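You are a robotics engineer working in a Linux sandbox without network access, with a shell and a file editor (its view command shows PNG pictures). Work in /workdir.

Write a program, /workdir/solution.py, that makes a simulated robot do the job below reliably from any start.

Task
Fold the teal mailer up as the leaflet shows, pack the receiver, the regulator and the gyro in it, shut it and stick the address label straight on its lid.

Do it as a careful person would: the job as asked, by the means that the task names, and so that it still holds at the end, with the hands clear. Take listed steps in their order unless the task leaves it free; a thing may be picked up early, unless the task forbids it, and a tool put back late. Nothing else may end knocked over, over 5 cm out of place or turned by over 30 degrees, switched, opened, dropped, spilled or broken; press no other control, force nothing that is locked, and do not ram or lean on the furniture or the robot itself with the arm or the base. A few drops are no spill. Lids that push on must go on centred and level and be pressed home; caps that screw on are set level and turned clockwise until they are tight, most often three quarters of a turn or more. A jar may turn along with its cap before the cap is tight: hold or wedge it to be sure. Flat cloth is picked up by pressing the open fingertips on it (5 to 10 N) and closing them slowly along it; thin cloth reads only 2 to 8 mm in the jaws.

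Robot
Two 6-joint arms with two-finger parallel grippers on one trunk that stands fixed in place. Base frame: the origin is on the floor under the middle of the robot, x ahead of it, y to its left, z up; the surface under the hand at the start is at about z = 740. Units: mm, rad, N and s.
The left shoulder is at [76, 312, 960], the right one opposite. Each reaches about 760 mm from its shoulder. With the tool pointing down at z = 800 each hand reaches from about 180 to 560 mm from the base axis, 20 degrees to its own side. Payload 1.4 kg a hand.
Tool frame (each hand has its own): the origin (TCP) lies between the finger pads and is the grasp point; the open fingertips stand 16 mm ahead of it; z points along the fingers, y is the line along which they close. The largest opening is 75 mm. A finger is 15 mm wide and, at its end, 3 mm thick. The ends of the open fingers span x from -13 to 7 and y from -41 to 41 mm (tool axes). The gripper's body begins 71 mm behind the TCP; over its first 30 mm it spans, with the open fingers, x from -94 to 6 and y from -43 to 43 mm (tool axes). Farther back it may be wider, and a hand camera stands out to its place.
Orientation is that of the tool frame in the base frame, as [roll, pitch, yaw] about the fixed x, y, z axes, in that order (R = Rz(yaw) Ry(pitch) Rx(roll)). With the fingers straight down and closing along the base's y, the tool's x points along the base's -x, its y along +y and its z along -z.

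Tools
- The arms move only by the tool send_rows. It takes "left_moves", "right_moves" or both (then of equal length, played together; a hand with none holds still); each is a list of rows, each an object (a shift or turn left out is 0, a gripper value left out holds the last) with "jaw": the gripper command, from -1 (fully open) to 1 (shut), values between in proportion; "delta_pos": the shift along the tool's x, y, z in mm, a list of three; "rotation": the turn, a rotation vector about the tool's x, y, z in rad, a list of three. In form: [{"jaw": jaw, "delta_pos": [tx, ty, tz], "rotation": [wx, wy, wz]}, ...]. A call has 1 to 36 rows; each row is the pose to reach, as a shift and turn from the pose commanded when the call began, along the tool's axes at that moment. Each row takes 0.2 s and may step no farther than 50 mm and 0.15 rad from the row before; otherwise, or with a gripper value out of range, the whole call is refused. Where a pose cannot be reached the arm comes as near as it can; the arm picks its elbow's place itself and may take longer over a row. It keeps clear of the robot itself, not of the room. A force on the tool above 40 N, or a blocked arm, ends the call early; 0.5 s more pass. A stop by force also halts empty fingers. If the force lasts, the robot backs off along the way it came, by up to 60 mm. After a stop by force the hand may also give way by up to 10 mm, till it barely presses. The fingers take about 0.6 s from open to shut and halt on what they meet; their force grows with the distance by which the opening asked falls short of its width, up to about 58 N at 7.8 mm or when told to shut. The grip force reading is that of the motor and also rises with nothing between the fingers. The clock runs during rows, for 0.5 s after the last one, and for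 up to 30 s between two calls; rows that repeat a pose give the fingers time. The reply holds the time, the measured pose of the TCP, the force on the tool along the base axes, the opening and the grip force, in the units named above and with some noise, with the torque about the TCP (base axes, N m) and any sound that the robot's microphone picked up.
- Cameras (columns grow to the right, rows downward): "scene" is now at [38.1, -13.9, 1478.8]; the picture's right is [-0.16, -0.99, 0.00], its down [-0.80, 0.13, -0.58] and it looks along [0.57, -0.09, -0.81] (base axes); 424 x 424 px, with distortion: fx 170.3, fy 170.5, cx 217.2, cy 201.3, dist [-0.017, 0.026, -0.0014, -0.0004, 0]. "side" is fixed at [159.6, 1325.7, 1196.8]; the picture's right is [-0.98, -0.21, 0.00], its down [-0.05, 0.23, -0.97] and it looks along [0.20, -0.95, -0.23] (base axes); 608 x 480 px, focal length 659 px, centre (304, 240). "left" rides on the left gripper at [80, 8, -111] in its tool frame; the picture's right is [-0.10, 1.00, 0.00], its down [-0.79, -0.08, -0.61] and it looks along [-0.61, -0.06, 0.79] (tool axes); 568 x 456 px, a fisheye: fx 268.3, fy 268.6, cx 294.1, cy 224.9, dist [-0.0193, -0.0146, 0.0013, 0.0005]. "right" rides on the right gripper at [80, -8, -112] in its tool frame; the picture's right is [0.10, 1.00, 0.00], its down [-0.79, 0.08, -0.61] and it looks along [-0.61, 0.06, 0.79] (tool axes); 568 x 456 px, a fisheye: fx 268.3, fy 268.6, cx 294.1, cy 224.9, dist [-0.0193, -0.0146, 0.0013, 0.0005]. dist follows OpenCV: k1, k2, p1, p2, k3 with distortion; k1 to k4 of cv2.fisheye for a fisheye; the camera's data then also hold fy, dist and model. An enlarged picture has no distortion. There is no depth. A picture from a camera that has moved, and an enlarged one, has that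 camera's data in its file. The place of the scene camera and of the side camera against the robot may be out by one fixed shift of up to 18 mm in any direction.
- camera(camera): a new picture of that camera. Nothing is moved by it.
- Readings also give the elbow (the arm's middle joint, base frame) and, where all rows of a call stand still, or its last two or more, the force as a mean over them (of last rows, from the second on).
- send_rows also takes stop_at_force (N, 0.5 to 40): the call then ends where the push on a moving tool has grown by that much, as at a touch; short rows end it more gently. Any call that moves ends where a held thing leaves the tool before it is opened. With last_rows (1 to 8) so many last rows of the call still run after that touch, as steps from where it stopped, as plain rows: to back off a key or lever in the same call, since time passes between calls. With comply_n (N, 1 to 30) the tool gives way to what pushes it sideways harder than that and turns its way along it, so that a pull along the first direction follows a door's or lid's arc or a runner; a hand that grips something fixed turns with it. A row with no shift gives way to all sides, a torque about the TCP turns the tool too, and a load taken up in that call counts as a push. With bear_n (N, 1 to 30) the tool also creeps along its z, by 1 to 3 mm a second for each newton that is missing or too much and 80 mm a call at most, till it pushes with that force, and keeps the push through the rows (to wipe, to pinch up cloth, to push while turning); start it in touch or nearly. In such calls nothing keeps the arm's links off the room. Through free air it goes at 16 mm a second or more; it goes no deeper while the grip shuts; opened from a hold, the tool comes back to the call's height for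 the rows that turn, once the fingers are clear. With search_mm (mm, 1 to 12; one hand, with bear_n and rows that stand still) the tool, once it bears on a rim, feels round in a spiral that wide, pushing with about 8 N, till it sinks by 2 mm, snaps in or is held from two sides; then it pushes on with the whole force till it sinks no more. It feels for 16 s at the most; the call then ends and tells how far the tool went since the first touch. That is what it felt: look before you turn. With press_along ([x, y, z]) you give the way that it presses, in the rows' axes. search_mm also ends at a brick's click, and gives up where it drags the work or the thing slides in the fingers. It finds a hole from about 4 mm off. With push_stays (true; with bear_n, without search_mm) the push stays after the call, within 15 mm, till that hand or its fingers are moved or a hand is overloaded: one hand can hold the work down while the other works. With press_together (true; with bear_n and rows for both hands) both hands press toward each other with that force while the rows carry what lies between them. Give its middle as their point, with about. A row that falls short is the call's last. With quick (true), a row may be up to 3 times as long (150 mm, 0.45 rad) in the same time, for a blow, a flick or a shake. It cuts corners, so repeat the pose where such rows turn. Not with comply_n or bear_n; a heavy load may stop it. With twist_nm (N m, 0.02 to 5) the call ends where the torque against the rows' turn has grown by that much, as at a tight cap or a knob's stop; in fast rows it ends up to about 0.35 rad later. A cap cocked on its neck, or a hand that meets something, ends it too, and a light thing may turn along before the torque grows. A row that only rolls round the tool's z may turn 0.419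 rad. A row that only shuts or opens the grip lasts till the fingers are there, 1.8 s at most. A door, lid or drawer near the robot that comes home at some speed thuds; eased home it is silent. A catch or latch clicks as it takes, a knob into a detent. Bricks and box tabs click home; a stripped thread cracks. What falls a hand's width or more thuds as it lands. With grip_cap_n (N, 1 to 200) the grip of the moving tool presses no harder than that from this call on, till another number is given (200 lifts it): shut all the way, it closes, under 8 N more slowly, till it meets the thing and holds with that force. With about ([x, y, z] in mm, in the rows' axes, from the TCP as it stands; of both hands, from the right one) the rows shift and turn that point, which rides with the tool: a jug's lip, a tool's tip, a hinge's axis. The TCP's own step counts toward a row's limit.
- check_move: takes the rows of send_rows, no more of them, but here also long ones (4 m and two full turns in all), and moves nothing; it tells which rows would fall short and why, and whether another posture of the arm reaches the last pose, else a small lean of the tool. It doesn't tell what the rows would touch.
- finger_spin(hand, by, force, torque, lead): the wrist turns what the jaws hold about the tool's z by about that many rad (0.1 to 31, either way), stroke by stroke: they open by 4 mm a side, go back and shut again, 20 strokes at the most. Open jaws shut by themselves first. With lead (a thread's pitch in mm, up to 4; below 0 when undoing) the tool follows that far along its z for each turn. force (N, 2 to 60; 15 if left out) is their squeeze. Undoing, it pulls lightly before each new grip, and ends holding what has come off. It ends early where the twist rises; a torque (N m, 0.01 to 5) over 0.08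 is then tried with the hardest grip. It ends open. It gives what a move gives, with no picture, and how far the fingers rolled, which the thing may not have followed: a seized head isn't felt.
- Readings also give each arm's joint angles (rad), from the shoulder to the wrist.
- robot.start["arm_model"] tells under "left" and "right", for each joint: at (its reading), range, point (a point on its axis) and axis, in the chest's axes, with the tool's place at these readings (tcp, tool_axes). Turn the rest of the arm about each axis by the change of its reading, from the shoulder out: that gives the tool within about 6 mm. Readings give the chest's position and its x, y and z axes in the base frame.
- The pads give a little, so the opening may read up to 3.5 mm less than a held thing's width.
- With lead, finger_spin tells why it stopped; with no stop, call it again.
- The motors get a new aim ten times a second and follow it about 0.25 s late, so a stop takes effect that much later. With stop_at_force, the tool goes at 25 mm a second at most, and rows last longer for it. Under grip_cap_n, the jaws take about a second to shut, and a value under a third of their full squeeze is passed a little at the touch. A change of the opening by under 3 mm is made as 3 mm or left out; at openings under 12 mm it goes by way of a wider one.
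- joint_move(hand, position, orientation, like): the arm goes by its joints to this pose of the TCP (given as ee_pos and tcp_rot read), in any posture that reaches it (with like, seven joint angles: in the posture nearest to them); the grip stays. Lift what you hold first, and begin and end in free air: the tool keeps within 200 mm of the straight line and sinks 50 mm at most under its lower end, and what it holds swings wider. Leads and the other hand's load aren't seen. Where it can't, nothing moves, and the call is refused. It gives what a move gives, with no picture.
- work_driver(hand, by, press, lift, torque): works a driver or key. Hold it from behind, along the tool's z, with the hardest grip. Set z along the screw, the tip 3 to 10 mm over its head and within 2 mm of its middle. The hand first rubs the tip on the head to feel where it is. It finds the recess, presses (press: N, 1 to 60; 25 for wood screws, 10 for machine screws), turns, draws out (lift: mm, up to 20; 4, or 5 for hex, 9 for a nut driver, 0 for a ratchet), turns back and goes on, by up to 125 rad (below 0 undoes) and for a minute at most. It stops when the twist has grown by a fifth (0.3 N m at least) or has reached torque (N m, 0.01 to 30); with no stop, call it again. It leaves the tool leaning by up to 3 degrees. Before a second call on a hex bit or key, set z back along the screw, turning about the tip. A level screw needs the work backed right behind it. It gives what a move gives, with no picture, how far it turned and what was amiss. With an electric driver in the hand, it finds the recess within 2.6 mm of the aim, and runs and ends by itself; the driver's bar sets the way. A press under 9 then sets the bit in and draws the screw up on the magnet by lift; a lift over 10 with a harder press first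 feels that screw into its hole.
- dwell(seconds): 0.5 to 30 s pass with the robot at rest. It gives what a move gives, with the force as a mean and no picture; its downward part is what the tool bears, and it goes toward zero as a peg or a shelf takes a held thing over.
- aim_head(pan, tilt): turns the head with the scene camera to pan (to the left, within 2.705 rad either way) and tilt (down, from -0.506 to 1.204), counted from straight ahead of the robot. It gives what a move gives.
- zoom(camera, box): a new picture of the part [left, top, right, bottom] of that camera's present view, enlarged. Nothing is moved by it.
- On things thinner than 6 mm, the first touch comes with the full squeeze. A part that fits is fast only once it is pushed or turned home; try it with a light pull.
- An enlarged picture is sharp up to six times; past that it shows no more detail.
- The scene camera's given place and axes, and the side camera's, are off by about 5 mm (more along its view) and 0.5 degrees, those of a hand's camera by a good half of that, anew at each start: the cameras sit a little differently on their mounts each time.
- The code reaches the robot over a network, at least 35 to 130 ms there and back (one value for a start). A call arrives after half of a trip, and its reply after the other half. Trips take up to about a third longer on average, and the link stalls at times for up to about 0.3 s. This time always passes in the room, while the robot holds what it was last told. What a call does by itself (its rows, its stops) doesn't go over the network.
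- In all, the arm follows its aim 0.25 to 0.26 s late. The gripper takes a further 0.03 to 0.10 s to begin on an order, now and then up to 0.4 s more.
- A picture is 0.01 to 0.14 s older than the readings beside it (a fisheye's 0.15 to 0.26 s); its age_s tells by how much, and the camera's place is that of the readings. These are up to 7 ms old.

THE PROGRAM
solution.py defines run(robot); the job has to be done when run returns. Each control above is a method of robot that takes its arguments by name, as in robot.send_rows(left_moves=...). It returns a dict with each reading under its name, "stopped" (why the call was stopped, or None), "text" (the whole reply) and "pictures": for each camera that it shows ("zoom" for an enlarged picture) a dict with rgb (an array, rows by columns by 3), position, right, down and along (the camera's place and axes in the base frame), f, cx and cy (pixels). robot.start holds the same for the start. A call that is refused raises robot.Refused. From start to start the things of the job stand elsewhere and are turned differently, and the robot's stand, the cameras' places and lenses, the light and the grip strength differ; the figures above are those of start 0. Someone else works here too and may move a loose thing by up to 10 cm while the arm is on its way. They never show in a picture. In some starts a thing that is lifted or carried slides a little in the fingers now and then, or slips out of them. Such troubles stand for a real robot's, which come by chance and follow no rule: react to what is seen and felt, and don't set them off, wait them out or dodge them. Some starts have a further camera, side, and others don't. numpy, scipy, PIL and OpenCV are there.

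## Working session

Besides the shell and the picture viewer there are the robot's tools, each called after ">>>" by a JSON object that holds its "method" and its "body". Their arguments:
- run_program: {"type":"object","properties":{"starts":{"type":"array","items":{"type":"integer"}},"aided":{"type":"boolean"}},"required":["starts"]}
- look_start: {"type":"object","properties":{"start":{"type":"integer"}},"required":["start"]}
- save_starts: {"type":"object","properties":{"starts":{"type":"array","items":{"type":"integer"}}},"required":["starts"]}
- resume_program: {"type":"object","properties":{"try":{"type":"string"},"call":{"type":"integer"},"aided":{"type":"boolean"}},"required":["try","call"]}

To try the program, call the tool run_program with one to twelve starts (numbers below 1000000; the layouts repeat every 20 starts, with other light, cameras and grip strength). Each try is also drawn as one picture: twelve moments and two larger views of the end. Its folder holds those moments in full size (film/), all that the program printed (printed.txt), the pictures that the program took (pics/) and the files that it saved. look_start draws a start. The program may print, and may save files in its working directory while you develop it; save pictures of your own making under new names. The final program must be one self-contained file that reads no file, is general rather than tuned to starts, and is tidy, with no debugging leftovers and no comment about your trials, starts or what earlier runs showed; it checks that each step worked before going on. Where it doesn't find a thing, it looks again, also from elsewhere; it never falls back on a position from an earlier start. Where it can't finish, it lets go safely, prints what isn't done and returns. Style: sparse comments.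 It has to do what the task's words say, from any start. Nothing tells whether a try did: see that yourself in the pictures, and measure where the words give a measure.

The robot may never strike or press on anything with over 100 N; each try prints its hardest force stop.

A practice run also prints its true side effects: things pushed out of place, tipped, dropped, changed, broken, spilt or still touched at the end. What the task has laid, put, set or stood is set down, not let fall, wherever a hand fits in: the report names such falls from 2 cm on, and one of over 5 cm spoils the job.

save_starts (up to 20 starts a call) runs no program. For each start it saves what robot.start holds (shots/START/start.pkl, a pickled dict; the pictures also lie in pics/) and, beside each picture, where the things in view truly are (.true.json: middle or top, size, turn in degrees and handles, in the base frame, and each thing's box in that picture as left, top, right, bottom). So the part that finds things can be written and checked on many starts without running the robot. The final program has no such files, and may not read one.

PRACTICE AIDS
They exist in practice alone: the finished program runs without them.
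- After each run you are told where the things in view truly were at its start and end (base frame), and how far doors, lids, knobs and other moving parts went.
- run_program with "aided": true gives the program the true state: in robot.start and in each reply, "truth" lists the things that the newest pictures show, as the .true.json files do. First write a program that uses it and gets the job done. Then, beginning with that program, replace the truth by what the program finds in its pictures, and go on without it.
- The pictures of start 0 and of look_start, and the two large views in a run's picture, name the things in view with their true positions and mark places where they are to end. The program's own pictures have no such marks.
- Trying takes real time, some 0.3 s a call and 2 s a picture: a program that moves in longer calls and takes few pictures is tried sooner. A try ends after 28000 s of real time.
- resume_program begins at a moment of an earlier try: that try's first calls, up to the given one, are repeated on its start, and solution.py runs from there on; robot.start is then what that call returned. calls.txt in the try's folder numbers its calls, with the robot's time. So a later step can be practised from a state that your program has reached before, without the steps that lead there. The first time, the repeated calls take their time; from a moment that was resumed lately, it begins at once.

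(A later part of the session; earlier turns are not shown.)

```bash
cd /workdir; cat mk; wc -l dev/*.py; cat dev/core.py
```

```text
#!/bin/bash
# mk exp.py [run call]
cd /workdir; { cat dev/core.py dev/box.py dev/cal.py; if [ -n "$2" ]; then echo "STATE = '$(base64 -w0 runs/$(printf %03d $2)_*/state$3.pkl)'"; else echo "STATE = None"; fi; cat dev/devlib.py dev/steps.py $1; } > solution.py; python3 -m py_compile solution.py
   51 dev/box.py
    1 dev/cal.py
  271 dev/core.py
    6 dev/d1.py
   43 dev/devlib.py
   99 dev/dry.py
    6 dev/e.py
   22 dev/e1.py
   17 dev/e2.py
   39 dev/e3.py
   14 dev/e4.py
   37 dev/e5.py
   26 dev/e6.py
   62 dev/geo.py
   17 dev/lag.py
   23 dev/lay.py
    5 dev/lg.py
   98 dev/lib0.py
   18 dev/mkcal.py
   15 dev/o1.py
    6 dev/o2.py
   61 dev/opt.py
   15 dev/ortho.py
   84 dev/pnp.py
  275 dev/steps.py
   13 dev/t1.py
   13 dev/t10.py
   17 dev/t11.py
   12 dev/t12.py
   15 dev/t13.py
   43 dev/t2.py
   31 dev/t3.py
   48 dev/t4.py
   25 dev/t5.py
   17 dev/t6.py
   11 dev/t7.py
   17 dev/t8.py
   15 dev/t9.py
 1588 total
import numpy as np
import cv2
from scipy.ndimage import map_coordinates
from scipy.optimize import least_squares
from scipy.spatial.transform import Rotation

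HANDS = ('right', 'left')
SIGN = {'right': 1, 'left': -1}
TABLE = 740.0
TIP = np.array([0.0, 0.0, 16.0])


def V(*v):
    return np.array(v, float)


def unit(v):
    v = np.asarray(v, float)
    return v / np.linalg.norm(v, axis=-1, keepdims=True)


def rx(a):
    c, s = np.cos(a), np.sin(a)
    return np.array([[1, 0, 0], [0, c, -s], [0, s, c]])


def ry(a):
    c, s = np.cos(a), np.sin(a)
    return np.array([[c, 0, s], [0, 1, 0], [-s, 0, c]])


def rz(a):
    c, s = np.cos(a), np.sin(a)
    return np.array([[c, -s, 0], [s, c, 0], [0, 0, 1]])


def turn(w):
    return cv2.Rodrigues(np.array(w, float))[0]


def turn_of(R):
    return Rotation.from_matrix(R).as_rotvec()


def ori(z, x):
    """The tool's axes, from where its fingers point and the side its camera is on."""
    z = unit(z)
    x = unit(np.asarray(x, float) - z * np.dot(x, z))
    return np.stack([x, np.cross(z, x), z], 1)


def cosd(a):
    return np.cos(np.radians(a))


def sind(a):
    return np.sin(np.radians(a))


# ---------------------------------------------------------------- arms

class Arm:
    """Kinematics of one arm, and the map between its readings and its true pose."""
    UPPER, FORE, BEND, WRIST, FLANGE = 264.0, 252.4, 0.24, 74.0, V(44, 0, 166.3)
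    LOW = V(-2.583, -1.535, 0.30, -1.535, 0.035, -2.059)
    HIGH = V(3.019, 2.059, 3.054, 1.535, 3.106, 2.059)
    FRICTION = np.radians([0.2, 0.7, 0.42, 0.28, 0.42, 0.38])
    STIFF = V(80, 80, 80, 11, 11, 11) * 1000
    # joint offsets, base shift, base tilt, camera shift, camera turn
    SPREAD = np.r_[[0.04] * 6, [4.0] * 3, [0.006] * 3, [3.0] * 3, [0.004] * 3]

    def __init__(self, hand):
        self.hand, self.sign = hand, SIGN[hand]
        self.root = V(60, -300 * self.sign, 960)
        self.cal = np.zeros(18)
        self.slack = np.zeros(6)
        self.trim = np.zeros(6)
        self.push = np.zeros(3)
        self.sent = self.goal = self.drive = self.q = None

    def fk(self, q, links=False):
        R = rz(self.sign * q[0])
        shoulder = self.root + R[:, 0] * 20
        elbow = shoulder + R @ V(np.sin(q[1]), 0, np.cos(q[1])) * self.UPPER
        a = q[1] + q[2] - self.BEND
        wrist = elbow + R @ V(np.sin(a), 0, np.cos(a)) * self.FORE
        R = R @ ry(q[1] + q[2] + q[3])
        hub, motor = wrist + R[:, 2] * self.WRIST, R[:, 0]
        R = R @ rx(self.sign * (q[4] - np.pi / 2)) @ rz(self.sign * q[5])
        p = hub + R @ self.FLANGE
        return (p, R, shoulder, elbow, wrist, hub, motor) if links else (p, R)

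    def ik(self, p, R):
        """Joint angles for a pose, and how far they stay from their ends (rad)."""
        w = p - R @ self.FLANGE - self.root
        yaw = np.arctan2(w[1], w[0])
        Q = rz(-yaw) @ R
        pitch = np.arctan2(Q[0, 2], Q[2, 2]) % (2 * np.pi)
        Q = ry(-pitch) @ Q
        swing = np.arctan2(-Q[1, 2], Q[2, 2])
        Q = rx(-swing) @ Q
        u = np.hypot(w[0], w[1]) - 20 - self.WRIST * np.sin(pitch)
        v = w[2] - self.WRIST * np.cos(pitch)
        c = (u * u + v * v - self.UPPER ** 2 - self.FORE ** 2) / (2 * self.UPPER * self.FORE)
        e = np.arccos(np.clip(c, -1, 1))
        lift = np.arctan2(u, v) - np.arctan2(self.FORE * np.sin(e), self.UPPER + self.FORE * np.cos(e))
        q = V(self.sign * yaw, lift, e + self.BEND, pitch - lift - e - self.BEND,
              np.pi / 2 + self.sign * swing, self.sign * np.arctan2(Q[1, 0], Q[0, 0]))
        return q, min((q - self.LOW).min(), (self.HIGH - q).min()) - max(c - 1, 0) * 2

    def jacobian(self, q):
        """How the fingertips move with each joint."""
        p, R, shoulder, elbow, wrist, hub, motor = self.fk(q, True)
        across = rz(self.sign * q[0])[:, 1]
        axes = np.array([V(0, 0, self.sign), across, across, across, motor * self.sign, R[:, 2] * self.sign])
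        return np.cross(axes, p + R @ TIP - np.array([self.root, shoulder, elbow, wrist, hub, hub])).T

    def true(self, q, cal=None):
        cal = self.cal if cal is None else cal
        p, R = self.fk(q + cal[:6])
        B = turn(cal[9:12])
        return self.root + cal[6:9] + B @ (p - self.root), B @ R

    def solve(self, p, R):
        """The readings at which the tool truly has this pose."""
        B = turn(self.cal[9:12])
        q, _ = self.ik(self.root + B.T @ (p - self.root - self.cal[6:9]), B.T @ R)
        q = q - self.cal[:6]
        return q, min((q - self.LOW).min(), (self.HIGH - q).min())


def project(cam, P):
    d = (np.asarray(P, float) - cam['p']) @ cam['R']
    x, y, z = d[..., 0], d[..., 1], d[..., 2]
    k = cam['dist']
    if cam['fisheye']:
        r = np.hypot(x, y) + 1e-9
        t = np.arctan2(r, z)
        s = np.minimum(t, 1.5) ** 2
        t = t * (1 + s * (k[0] + s * (k[1] + s * (k[2] + s * k[3]))))
        x, y = x * t / r, y * t / r
    else:
        z = np.maximum(z, 1e-3)
        x, y = x / z, y / z
        if k is not None:
            s = np.minimum(x * x + y * y, 4)
            g = 1 + s * (k[0] + s * (k[1] + s * k[4]))
            x, y = (x * g + 2 * k[2] * x * y + k[3] * (s + 2 * x * x),
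                    y * g + k[2] * (s + 2 * y * y) + 2 * k[3] * x * y)
    return np.stack([cam['cx'] + cam['f'] * x, cam['cy'] + cam['fy'] * y], -1)


def camera_of(pic):
    R = Rotation.from_matrix(np.stack([pic['right'], pic['down'], pic['along']], 1)).as_matrix()
    return dict(rgb=np.asarray(pic['rgb']), p=V(*pic['position']), R=R, f=pic['f'], fy=pic.get('fy', pic['f']),
                cx=pic['cx'], cy=pic['cy'], dist=pic.get('dist'), fisheye=pic.get('model') == 'fisheye')


class Motion:
    """Moves both hands along paths of true poses."""

    def __init__(self, robot):
        self.robot = robot
        self.arm = {h: Arm(h) for h in HANDS}
        self.note(robot.start)
        for h in HANDS:
            self.resync(h)

    def note(self, reply):
        if 'left_ee_pos' in reply:
            self.reply = reply
            for h, arm in self.arm.items():
                arm.read = (V(*reply[h + '_ee_pos']), Rotation.from_euler('xyz', reply[h + '_tcp_rot']).as_matrix())
                arm.q = arm.ik(*arm.read)[0]
        return reply

    def call(self, name, **args):
        return self.note(getattr(self.robot, name)(**args))

    def resync(self, h):
        arm = self.arm[h]
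        arm.sent, arm.goal, arm.drive = arm.read, arm.q, arm.q
        arm.slack, arm.trim, arm.push = np.zeros(6), np.zeros(6), np.zeros(3)

    def pose(self, h):
        """True pose of the fingertips."""
        p, R = self.arm[h].true(self.arm[h].q)
        return p + R @ TIP, R

    def aim(self, h):
        p, R = self.arm[h].true(self.arm[h].goal)
        return p + R @ TIP, R

    def width(self, h):
        return self.reply[h + '_gripper_width']

    def move(self, paths, speed=200.0, rate=0.6, **extra):
        """paths: for each hand a list of (fingertip place, axes, jaw, force); None keeps a value."""
        at = {h: (*self.aim(h), self.arm[h].push) for h in paths}
        steps = {h: [] for h in paths}
        for k in range(max(len(w) for w in paths.values())):
            legs, n = {}, 1
            for h, way in paths.items():
                p, R, jaw, F = (*way[min(k, len(way) - 1)], None, None, None)[:4]
                p, R, F = (old if new is None else np.asarray(new, float) for old, new in zip(at[h], (p, R, F)))
                spin = turn_of(at[h][1].T @ R)
                legs[h] = (p, R, F, spin, jaw)
                n = max(n, np.linalg.norm(p - at[h][0]) / (0.2 * speed), np.linalg.norm(spin) / (0.2 * rate),
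                        np.linalg.norm(F - at[h][2]) / 2)
            n = int(np.ceil(n - 1e-6))
            for h, (p, R, F, spin, jaw) in legs.items():
                p0, R0, F0 = at[h]
                for t in np.arange(1, n + 1) / n:
                    Q = R0 @ turn(spin * t)
                    q, _ = self.arm[h].solve(p0 + (p - p0) * t - Q @ TIP, Q)
                    steps[h].append((q, jaw, F0 + (F - F0) * t))
                at[h] = (p, R, F)
        return self.play(steps, **extra)

    def travel(self, goals, speed=250.0):
        """Goes by the joints, through free air, to these poses (fingertip place, axes, jaw)."""
        ends = {h: self.arm[h].solve(p - R @ TIP, R)[0] for h, (p, R, _) in goals.items()}
        n = 1
        for h, q in ends.items():
            way = [self.arm[h].fk(u) for u in np.linspace(self.arm[h].goal, q, 21)]
            for (p0, R0), (p1, R1) in zip(way, way[1:]):
                n = max(n, 20 * np.linalg.norm(p1 - p0) / (0.2 * min(speed, 200)), 20 * np.linalg.norm(turn_of(R0.T @ R1)) / 0.11)
        n = int(np.ceil(n)) + 1
        return self.play({h: [(u, goals[h][2], np.zeros(3)) for u in np.linspace(self.arm[h].goal, q, n + 1)[1:]]
                          for h, q in ends.items()})

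    def settle(self, *hands):
        """Takes up the sag of arms that stand in free air."""
        for h in hands:
            arm = self.arm[h]
            arm.trim = np.clip(arm.trim + 0.7 * (arm.goal - arm.q), -0.02, 0.02)

    def drives(self, h, seq):
        """Joint commands that make up for friction and give the force asked at the fingertips."""
        arm = self.arm[h]
        out = [(arm.ik(*arm.sent)[0], None)]
        for q, jaw, force in seq:
            drive = q + arm.jacobian(q).T @ force / arm.STIFF
            arm.slack = np.clip(arm.slack + (drive - arm.drive) / 0.004, -1, 1)
            arm.goal, arm.drive, arm.push = q, drive, force
            out.append((np.clip(drive + arm.slack * arm.FRICTION + arm.trim, arm.LOW + 0.003, arm.HIGH - 0.003), jaw))
        return out

    def play(self, steps, **extra):
        drives = {h: self.drives(h, seq) for h, seq in steps.items()}
        poses = {h: [] for h in steps}
        for k in range(1, len(next(iter(drives.values())))):
            ends = [(self.arm[h].fk(d[k - 1][0]), self.arm[h].fk(d[k][0])) for h, d in drives.items()]
            n = 1 + int(max(max(np.linalg.norm(b[0] - a[0]) / 46, np.linalg.norm(turn_of(a[1].T @ b[1])) / 0.14) for a, b in ends))
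            for h, d in drives.items():
                poses[h] += [(*self.arm[h].fk(q), d[k][1]) for q in np.linspace(d[k - 1][0], d[k][0], n + 1)[1:]]
        for first in range(0, len(next(iter(poses.values()))), 36):
            args = {}
            for h, seq in poses.items():
                p0, R0 = self.arm[h].sent
                args[h + '_moves'] = [{'delta_pos': (R0.T @ (p - p0)).tolist(), 'rotation': turn_of(R0.T @ R).tolist(),
                                       **({} if jaw is None else {'jaw': float(jaw)})} for p, R, jaw in seq[first:first + 36]]
                self.arm[h].sent = seq[first:first + 36][-1][:2]
            reply = self.call('send_rows', **args, **extra)
            if reply['stopped'] or 'hand out of reach' in reply['text']:
                for h in HANDS if reply['stopped'] else steps:
                    self.resync(h)
                return False
        return True
```

```bash
cd /workdir; cat dev/steps.py; cat dev/e.py; cat dev/devlib.py; cat dev/box.py
```

```text
# ---------------------------------------------------------------- the job
# Steps are written for the right hand at work and the left one holding; s = -1 mirrors them.

SHUT, OPEN = 1.0, -1.0
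UP = V(0, 0, 1)
FREE = (0, 0, 0)


def finger_edges():
    back = np.arange(0, 72, 2.0)
    slope, thick = np.interp(back, (0, 48, 59, 69), (-6, -48, -60, -94)), np.interp(back, (0, 28, 76), (3, 7, 25))
    return np.vstack([np.stack([x + 0 * back, y, -back], 1) for x in (slope, 6.5) for y in (thick, 0 * back)])


FINGER = finger_edges()


def jaw_for(width):
    return 1 - width / 37.5


def at(p=None, R=None, jaw=None, F=None):
    return p, R, jaw, F


def lean(x, y, heading):
    """Fingers down and leaning toward x and y, the camera on the side given in degrees."""
    return ori((x, y, -1), (cosd(heading), sind(heading), 0))


def corner(R, way):
    """From the middle of the shut fingertips to their corner that lies farthest this way."""
    return R @ (np.tanh(8 * (R.T @ V(*way))) * V(6.5, 3, 0))


def blend(x, keys, values):
    return V(*[np.interp(x, keys, column) for column in np.transpose(values)])


def behind(panel, point, angles, R, force=0.0):
    """The shut fingers just touching a panel's outer face, their tips at this point of it."""
    Q, t = fold(angles)[panel]
    P = np.vstack([FINGER, FINGER * V(1, -1, 1)]) @ R.T @ Q + V(*point, 0)
    outline = np.array(PANELS[panel][3], np.float32)
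    depth = max(z for x, y, z in P if cv2.pointPolygonTest(outline, (x, y), True) > -1)
    return at(Q @ V(*point, -depth) + t, R, SHUT, force * Q[:, 2])


class Job(Base):
    def hands(self, s):
        return HANDS[::s]

    def world(self, s, point):
        p, R, jaw, F = (*point, None, None, None)[:4]
        M = self.M * V(s, 1, 1)
        return (None if p is None else self.O + M @ V(*p), None if R is None else M @ R * V(1, s, 1), jaw,
                None if F is None else M @ V(*F))

    def go(self, s, work=None, hold=None, speed=180.0, rate=0.65, **extra):
        paths = {h: [self.world(s, w) for w in (way if isinstance(way, list) else [way])]
                 for h, way in zip(self.hands(s), (work, hold)) if way is not None}
        return self.move(paths, speed, rate, **extra)

    def fly(self, s, work=None, hold=None):
        return self.travel({h: self.world(s, w)[:3] for h, w in zip(self.hands(s), (work, hold)) if w is not None})

    def wait(self, seconds):
        self.call('dwell', seconds=seconds)

    def press(self, s, p, R, jaw, force, via=(), work=None):
        """Brings the holding hand down on a point and has it press there."""
        p = V(*p) - corner(R, -UP)
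        self.go(s, work, [at(F=FREE), *via, at(p + UP * 28, R, jaw), at(p + UP * 11)])
        self.go(s, hold=[at(p - UP), at(F=-force * UP)], speed=16)

    def off(self, s, height):
        """The holding hand's place, lifted to this height."""
        return at(self.tip(s, 1) * V(1, 1, 0) + UP * height)

    def pry(self, s, panel, edge, R, width, push, lift, top):
        """Stands one finger pad against a flap's edge, pushes toward its crease and rises till it stays up."""
        out = V(*PANELS[panel][2], 0)
        lead = -width / 2 * R[:, 1] * np.sign(R[:, 1] @ out) + UP * 5 * abs(R[2, 0])
        start = V(*edge) + lead + 9 * out
        self.go(s, [at(start + UP * 45, R, jaw_for(width)), at(start + UP * 11)])
        self.settle(self.hands(s)[0])
        self.go(s, [at(start - UP), at(F=-2 * UP), at(V(*edge) + lead - UP, F=-1.5 * out - 2 * UP)], speed=13)
        brace = lambda f: at(F=0.5 * f * out - 18 * UP)
        ramp = np.linspace(2, push, 5)
        way = [at(F=-f * out - 3 * UP) for f in ramp]
        for a in np.linspace(0, top, 8)[1:]:
            along, across = out * cosd(a) + UP * sind(a), UP * cosd(a) - out * sind(a)
            way.append(at(folded(panel, edge, {panel: a}) + lead, F=lift * min(a / 14, 1) * across - push * along))
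        self.go(s, way, [brace(f) for f in ramp], speed=30)
        self.st(s, 'pried')  #D
        back = folded(panel, edge, {panel: top / 2}) + lead
        self.go(s, [at(back, F=FREE), at(back + 10 * out + 25 * UP)], brace(0), speed=80)
        self.st(s, 'free')  #D

    def pinch_wing(self):
        R, H = ori((-0.09, 0.12, -1), (0, -1, 0)), ori((0.45, 0.35, -1), (-0.45, -0.35, 0))
        self.fly(1, at((115, 183, 80), R, jaw_for(60)), at((-40, 160, 80), H, OPEN))
        self.press(1, (-40, 160, CARD), H, OPEN, 18)
        self.pry(1, 'wing+', (135.4, 183, 0), R, 60, 12, 4, 52)
        L = self.grip(0)[1]
        low = V(124, 184, 3) + 30 * L[:, 1] * np.sign(L[2, 1])
        self.go(1, [at(low + V(30, 0, 35), L), at(low + V(30, 0, 0))], speed=100)
        self.go(1, [at(low), self.grip(0), at(jaw=SHUT)], speed=50, grip_cap_n=20)
        self.st(1, 'pinch')  #D

    def grip(self, back, front=0, across=0, along=0):
        """The pose of the hand that pinches the wing, with the base tipped up about the front crease."""
        B, c, a = rx(np.radians(front)), V(0, -FRONT, 0), back + front
        Q, t = fold({'back': back, 'wing+': np.interp(a, (80, 110), (55, 30))})['wing+']
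        R = B @ Q @ rz(np.radians(min(a * 0.75 - 15, 54))) @ ori((-1, 0, 0), (0, -1, 0))
        return at(c + B @ (Q @ V(121, 184, CARD / 2) + t - c) + 10 * R[:, 2], R, F=rx(np.radians(a)) @ V(0, along, across))

    def lift_lid(self):
        self.press(1, (-55, 0, CARD), ori((0.5, 0.1, -1), (-1, 0, 0)), SHUT, 16, [self.off(1, 28)])
        self.go(1, [self.grip(a, 0, 3) for a in np.linspace(0, 86, 9)[1:]], speed=80)
        self.wait(4)
        self.st(1, 'top')  #D
        self.go(1, [self.grip(a) for a in (74, 62, 50)], speed=90)
        self.go(1, hold=[at(F=FREE), self.off(1, 30)])
        self.st(1, 'rest')  #D

    def carry(self, O, M):
        O0, M0, spin, ways = self.O, self.M, turn_of(self.M.T @ M), {h: [] for h in HANDS}
        held = self.tip(1, 1), self.M.T @ self.aim('left')[1]
        for t in np.linspace(0, 1, 5)[1:]:
            self.O, self.M = O0 + (O - O0) * t, M0 @ turn(spin * t)
            ways['right'].append(self.world(1, self.grip(50)))
            ways['left'].append(self.world(1, held))
        self.move(ways, speed=70)
        self.st(1, 'carried')  #D

    def break_front(self):
        self.press(1, (40, -76, CARD), ori((0.45, 0.35, -1), (-1, 0, 0)), SHUT, 17)
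        self.go(1, [self.grip(52, f, 0.5, 2.5) for f in range(10, 61, 10)], speed=80)
        self.wait(4)
        self.st(1, 'top')  #D
        self.go(1, [self.grip(58, 46, 0.7), self.grip(56, 35), at(jaw=OPEN), at()], speed=80)
        self.go(1, [at(self.tip(1) - 55 * self.grip(56, 35)[1][:, 2]), at(jaw=SHUT)], grip_cap_n=200)
        self.go(1, hold=[at(F=FREE), at((40, -74, 20))], speed=15)
        self.go(1, at((170, -40, 150), ori((-1, 0.35, -1), (1, -1, 0))), [at((30, -75, 60)), at((-110, -40, 90))])
        self.st(1, 'free')  #D

    def felt(self, s, k=0):
        """Where a hand's fingertips are, in the mailer's frame."""
        return V(s, 1, 1) * (self.M.T @ (self.pose(self.hands(s)[k])[0] - self.O))

    def crease_front(self, rest):
        R = lean(-0.9, 0.08, -4)

        def push(a, force=0, gap=0):
            edge = folded('front', (34, -119.3, 0), {'front': a})
            face = folded('front', (34, -np.interp(a, (90, 135), (96, 104)), 0), {'front': a})
            tip = edge - UP * min(20, edge[2] - 8) if a < 85 else face
            way = V(-0.1, sind(max(a, 90)), min(cosd(a), 0.2 * cosd(a)))
            return at(tip + V(0, 37.5 - gap, 4), R, OPEN, force * way)
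        start = push(rest, 0, 11)[0]
        self.press(1, (-55, 30, CARD), lean(0.55, 0, 180), jaw_for(30), 20, work=[at(start + UP * 60, R, OPEN), at(start + UP * 25)])
        self.go(1, at(start), speed=40)
        angles = np.linspace(rest, 138, 11)
        force = np.interp(angles, (rest, 50, 80, 95, 120, 138), (1, 3, 4.2, 5.5, 6.5, 9))
        self.go(1, [push(*af) for af in zip(angles, force)], [at(F=(0, -0.3 * f, -20)) for f in force], speed=40)
        self.wait(3)
        self.st(1, 'over')  #D
        self.go(1, [push(120, 4), push(100, 1), push(84), push(68), at(push(68)[0] + V(30, 0, 60))], at(F=(0, 0, -20)), speed=90)
        self.st(1, 'free')  #D

    def on_lid(self, a, force=0, y=238, clear=0, drag=0):
        """The shut fingers behind the back wall or the lid, with the wall at this angle."""
        R = ori(blend(a, (50, 90, 122), [(-1, 0.45, -0.6), (-1, 0.1, -0.8), (-0.8, -0.2, -1)]), (0, -1, 0))
        panel = 'tuck' if y > TUCK else 'lid' if y > LID else 'back'
        p, R, jaw, F = behind(panel, (np.interp(y, (106, 238), (36, 56)), y), {'back': a}, R, force)
        return at(p + V(clear, 0, 0), R, jaw, F - drag * force * V(0, cosd(a), sind(a)))

    def crease_back(self, rest):
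        push = self.on_lid
        self.press(1, (-203, 0, CARD), lean(0.55, 0, 180), OPEN, 18, [self.off(1, 28), at((-203, 0, 40))], work=[at((160, -20, 150)), push(75, clear=100)])
        self.go(1, [push(rest - 9, clear=60), push(rest - 9)], speed=120)
        self.go(1, [push(a, np.interp(a, (rest, rest * 1.8), (0, 2.6))) for a in np.linspace(rest, 134, 10)], speed=110)
        self.st(1, 'tuck')  #D
        self.go(1, [push(133, 170 / (y - FRONT), y, drag=0.5) for y in (215, 185, 160, 135, 113)], speed=70)
        self.st(1, 'wall')  #D

        def bear(force):
            p = self.felt(1)
            a = np.degrees(np.arctan2(p[2] - CARD / 2, p[1] - FRONT))
            return a, at(p + V(0, -sind(a), cosd(a)) * 2, F=push(a, force, 113, drag=0.3)[3])
        for force in (8, 11, 13, 15, 17, 19, 20):
            self.go(1, bear(force)[1])
            self.st(1, (force, bear(0)[0].round()))  #D
            if bear(0)[0] > 148:
                break
        self.go(1, bear(9)[1])
        self.wait(3)
        self.st(1, 'over')  #D
        self.go(1, [push(135, 2, 113), push(122, 0, 160)] + [push(a) for a in (116, 104, 92, 79)] + [push(79, clear=100)], speed=140)
        self.st(1, 'free')  #D

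    def hold_front(self, s, via=(), work=None):
        """The holding hand pinches the front wall, keeps it upright and bears on it."""
        R, p = lean(0.45, 0.05, 180), V(-58, -58.3, 35)
        self.go(s, work, [*via, at(p + V(0, -8, 55), R, OPEN)])
        self.go(s, hold=at(p + V(0, -8, 0)), speed=90)
        self.go(s, hold=[at(p, jaw=jaw_for(20)), at(jaw=SHUT), at(), at(), at(F=-15 * UP)], speed=15)
        self.st(s, 'holds', True)  #D

    def stand_back(self, s):
        push = self.on_lid
        self.go(s, [at((190, 40, 170)), push(60, clear=100), push(60)])
        self.go(s, [push(75, 0.5), push(92, 1.5)], speed=110)
        self.st(s, 'stood')  #D
        self.go(s, [push(78), push(78, clear=100), at((200, 0, 170))])
        self.st(s, 'free')  #D

    def fold_ear(self, s, wall):
        keys = {'back': [(-1.15, -0.17, -86), (-1.25, -0.2, -82), (-1.7, -0.2, -87), (-2, 0.4, -100), (-1.7, 1.1, -120), (-1.25, 1.35, -146)],
                'front': [(-0.6, 0.3, 16), (-0.65, 0.4, 16), (-0.9, 0.45, 11), (-1, 0.35, 9), (-1, 0.25, 9), (-1, 0.1, 10)]}[wall]

        def push(e, force=0):
            R = lean(*blend(e, range(0, 151, 30), keys))
            return behind(wall + ' ear+', blend(e, (30, 100), [(132, 80), (127, 85)]) * (1, 1 if wall == 'back' else -1), {wall: np.interp(e, (80, 150), (87, 77 if wall == 'back' else 87)), wall + ' ear+': e}, R, force)
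        start = push(-42)
        self.go(s, [at(start[0] + (V(50, 0, 55) if wall == 'back' else V(10, 0, 70)), start[1], SHUT), start])
        self.go(s, [push(e, np.interp(e, (0, 150), (1.5, 2.6))) for e in range(-26, 157, 13)], speed=70)
        self.wait(4)
        self.st(s, wall)  #D
        self.go(s, [push(e) for e in (130, 105, 80, 65)] + [at(push(65)[0] + V(45, -10, 55))], speed=100)
        self.st(s, 'free')  #D

    def see(self, s, tag, P=(110, 0, 60), half=130):  #D
        self.st(s, tag); self.lk('scene', V(s, 1, 1) * P, half); self.st(s, '', only=True)  #D

    def raise_side(self, s):
        self.pry(s, 'inner+', (222, 0, 0), lean(-0.14, 0.25, -90), 40, 9, 2, 66)
        R = lean(-0.45, 0.55, -90)
        edge = lambda x, z, F: at((x + 2, -4, z + 2), R, SHUT, F)
        self.go(s, [edge(245, 55, FREE), edge(240, 9, FREE)])
        way = [edge(SIDE + r * cosd(a), r * sind(a), 1.6 * V(-sind(a), 0, cosd(a))) for a, r in zip((15, 30, 45, 60, 74, 86, 97), (110, 110, 106, 100, 94, 88, 84))]
        self.go(s, [edge(212, 9, FREE), edge(204, 16, FREE)] + way, speed=60)
        self.st(s, 'raised')  #D

    def roll_side(self, s):
        def bend(a, r, width=None):
            R = lean(np.interp(a, (45, 120), (-0.45, -0.05)), 0.6, -90)
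            top = min(a - 32, 88)
            Q, t = fold({'outer+': 90, 'top+': top, 'inner+': a - top})['inner+']
            tip = Q @ V(INNER + r, -10, 0) + t - corner(R, Q[:, 2]) * V(0, 1, 1) - 1.5 * Q[:, 2] * V(1, 0, 0)
            width = 96 - tip[0] if width is None else width
            force = np.interp(r, (15, 25, 40), (8, 5.6, 3.8)) * blend(a, (45, 90, 135), [(-0.8, 0, -0.6), (-0.2, 0, -1), (0.2, 0, -1)])
            return at(tip + R[:, 1] * np.sign(R[0, 1]) * width / 2, R, jaw_for(width), force)
        for a, r in ((48, 15), (62, 15), (76, 16), (90, 18)):
            way = bend(a, r, 0)
            self.go(s, way, at(F=(-0.6 * way[3][0], 0, -15)), speed=30)
            self.st(s, a)  #D
        self.see(s, 'top')  #D
        self.mark()  #D
        for way in (bend(98, 27, 45), bend(110, 36, 62), bend(135, 41, 50)):
            self.go(s, way, at(F=(0, 0, -15)), speed=40)
            self.st(s, 'over')  #D
        self.see(s, 'over')  #D
        self.mark()  #D
        for a in (150, 165, 180):
            self.go(s, bend(a, 42), speed=40)
            self.see(s, a)  #D
        self.go(s, [at(jaw=SHUT)] * 5, grip_cap_n=12)
        self.see(s, 'shut')  #D
        self.mark()  #D
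        self.go(s, at(F=(0, 0, -22)))
        self.see(s, 'down')  #D
        self.go(s, [at(F=FREE), at(jaw=jaw_for(35)), at(self.tip(s) + V(0, -30, 70))], grip_cap_n=200)
        self.st(s, 'free')  #D
def run(robot):
    b = Job(robot)
    def look(P, half):
        b.lk('scene', P, half); b.st(1, 'look'); b.frame(); b.mark()
    b.raise_side(-1); b.mark(); b.roll_side(-1); b.go(-1, at((230,-40,150))); look((-60, 0, 30), 100)
    b.save()
import pickle, base64
np.set_printoptions(precision=1, suppress=True, linewidth=200)
SHORT = {'front wall':'F','back wall':'B','lid':'L','right outer wall':'Ro','right wall top':'Rt','right inner wall':'Ri','left outer wall':'Lo','left wall top':'Lt','left inner wall':'Li','right front ear':'Rfe','left front ear':'Lfe','right back ear':'Rbe','left back ear':'Lbe','right lid wing':'Rw','left lid wing':'Lw','tuck flap':'T'}
class Base(Motion):
    def __init__(s, robot):
        s.log = []; s.T = {}; s.n = 0
        super().__init__(robot)
        if STATE:
            st = pickle.loads(base64.b64decode(STATE))
            for h in HANDS: s.arm[h].__dict__.update(st['arm'][h])
            s.O, s.M, s.cams, s.n = st['O'], st['M'], st['cams'], st['n']
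        else:
            s.frame(); s.cams = {k: camera_of(v) for k, v in robot.start['pictures'].items()}
            for c in s.cams.values(): c.pop('rgb')
            key = tuple(s.T['teal mailer']['centre'][:2])
            for h in HANDS:
                if key in CAL: s.arm[h].cal = V(*CAL[key][h])
    def mark(s):
        pickle.dump(dict(arm={h: s.arm[h].__dict__ for h in HANDS}, O=s.O, M=s.M, cams=s.cams, n=s.n), open(f'state{s.n}.pkl', 'wb')); print('MARK', s.n)
    def note(s, r):
        for t in r.get('truth', []): s.T[t['name'].replace('teal mailer ', '')] = t
        return super().note(r)
    def call(s, name, **k):
        r = super().call(name, **k); s.n += 1; s.log.append((name, k, r))
        e = ' | '.join(l for l in r['text'].split('\n') if not l.startswith(('left_', 'right_', 'clock', 'chest', 'head', 'left joints allow', 'right joints allow', 'stops so far')))
        if e and name not in ('zoom', 'camera'): print(f'[{s.n}]  !', e[:250])
        return r
    def frame(s):
        m = s.T['teal mailer']; s.O = V(m['centre'][0], m['centre'][1], 740); s.M = rz(np.radians(m['yaw']))
    def tip(s, sd, k=0): return V(sd,1,1)*(s.M.T@(s.aim(HANDS[::sd][k])[0]-s.O))
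    def st(s, sd, tag='', both=False, only=False):
        tr = {t['name'].replace('teal mailer ', ''): t for t in s.reply.get('truth', [])}
        m = tr.get('teal mailer'); S = V(sd,1,1); I = lambda v: ','.join(f'{x:.0f}' for x in np.round(v)+0.)
        mm = '' if m is None else f"box {I(s.M.T@(V(*m['centre'])-s.O))} {m['yaw']-np.degrees(np.arctan2(s.M[1,0], s.M[0,0])):.0f}" + (f" t{m['tilt']}" if m['tilt'] else '')
        o = ''
        for h in HANDS[::sd][:1+both-only]:
            o += f" {h[0]} {I(S*(s.M.T@(s.pose(h)[0]-s.O)))} d {I(S*(s.M.T@(s.aim(h)[0]-s.pose(h)[0])))} F {I(S*(s.M.T@V(*s.reply[h+'_force'])))}" + (f" w{s.width(h):.0f}" if s.width(h) > 1 else '')
        print(f'[{s.n}]', tag, o, mm, ' '.join(f"{SHORT.get(n, n)}={t['now']:.0f}" for n, t in tr.items() if 'now' in t and abs(t['now']) > 1.5))
    def lk(s, cam, P, half):
        c = s.cams[cam]; u = project(c, s.O+s.M@V(*P)); half *= c['f']/np.linalg.norm(s.O+s.M@V(*P)-c['p'])
        return s.call('zoom', camera=cam, box=[float(u[0]-half), float(u[1]-half), float(u[0]+half), float(u[1]+half)])
    def cam(s, c): return s.call('camera', camera=c)
    def save(s): s.mark(); pickle.dump(s.log, open('log.pkl', 'wb'))
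# ---------------------------------------------------------------- the mailer
# Its frame: the middle of the base on the table, x along it to the right, y toward the lid.

CARD = 3.0
FRONT, SIDE, EAR, LID, TUCK, WING, TOP, INNER = 56.5, 93.2, 90.0, 119.1, 228.4, 83.0, 156.3, 163.05


def both(half):
    return half + [(-x, y) for x, y in half[::-1]]


def make_panels():
    """For each panel: its parent, a point of its crease, the way it extends, its flat outline."""
    ear = [(90, 60), (138.6, 60), (142.2, 63.5), (142.2, 101.5), (117.4, 115.4), (90, 117.5)]
    wing = [(83, 121.5), (95, 125), (108, 132), (121, 145.3), (135.4, 167.8), (135.4, 203), (83, 221.7)]
    panels = {
        'base': (None, (0, 0), (0, 1), both([(SIDE, -FRONT), (SIDE, FRONT)])),
        'front': ('base', (0, -FRONT), (0, -1), both([(4, -109), (10, -114), (11, -119.3), (90, -119.3), (90, -FRONT)])),
        'back': ('base', (0, FRONT), (0, 1), both([(90, FRONT), (90, LID)])),
        'lid': ('back', (0, LID), (0, 1), both([(82.7, LID), (82.7, TUCK)])),
        'tuck': ('lid', (0, TUCK), (0, 1), both([(77, TUCK), (77, 266), (74.5, 275), (67, 282.5), (58, 285)]))}
    for s, tag in ((1, '+'), (-1, '-')):
        for name, parent, at, outline in (
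                ('front ear', 'front', EAR, [(x, -y) for x, y in ear[::-1]]), ('back ear', 'back', EAR, ear),
                ('wing', 'lid', WING, wing),
                ('outer', 'base', SIDE, [(SIDE, -56.8), (TOP, -56.8), (TOP, 56.8), (SIDE, 56.8)]),
                ('top', 'outer' + tag, TOP, [(TOP, -53.3), (INNER, -53.3), (INNER, 53.3), (TOP, 53.3)]),
                ('inner', 'top' + tag, INNER, [(INNER, -53.3), (224, -50.7), (224, 50.7), (INNER, 53.3)])):
            panels[name + tag] = (parent, (s * at, 0), (s, 0), [(s * x, y) for x, y in outline[::s]])
    return panels


PANELS = make_panels()


def fold(angles):
    """For each panel the turn and shift that take its flat points to their places."""
    frames = {}
    for name, (parent, at, way, _) in PANELS.items():
        R, t = frames.get(parent, (np.eye(3), np.zeros(3)))
        Q = turn(V(way[1], -way[0], 0) * np.radians(angles.get(name, 0)))
        c = V(*at, CARD / 2)
        frames[name] = (R @ Q, t + R @ (c - Q @ c))
    return frames


def folded(panel, point, angles):
    R, t = fold(angles)[panel]
    return R @ V(*point) + t
```

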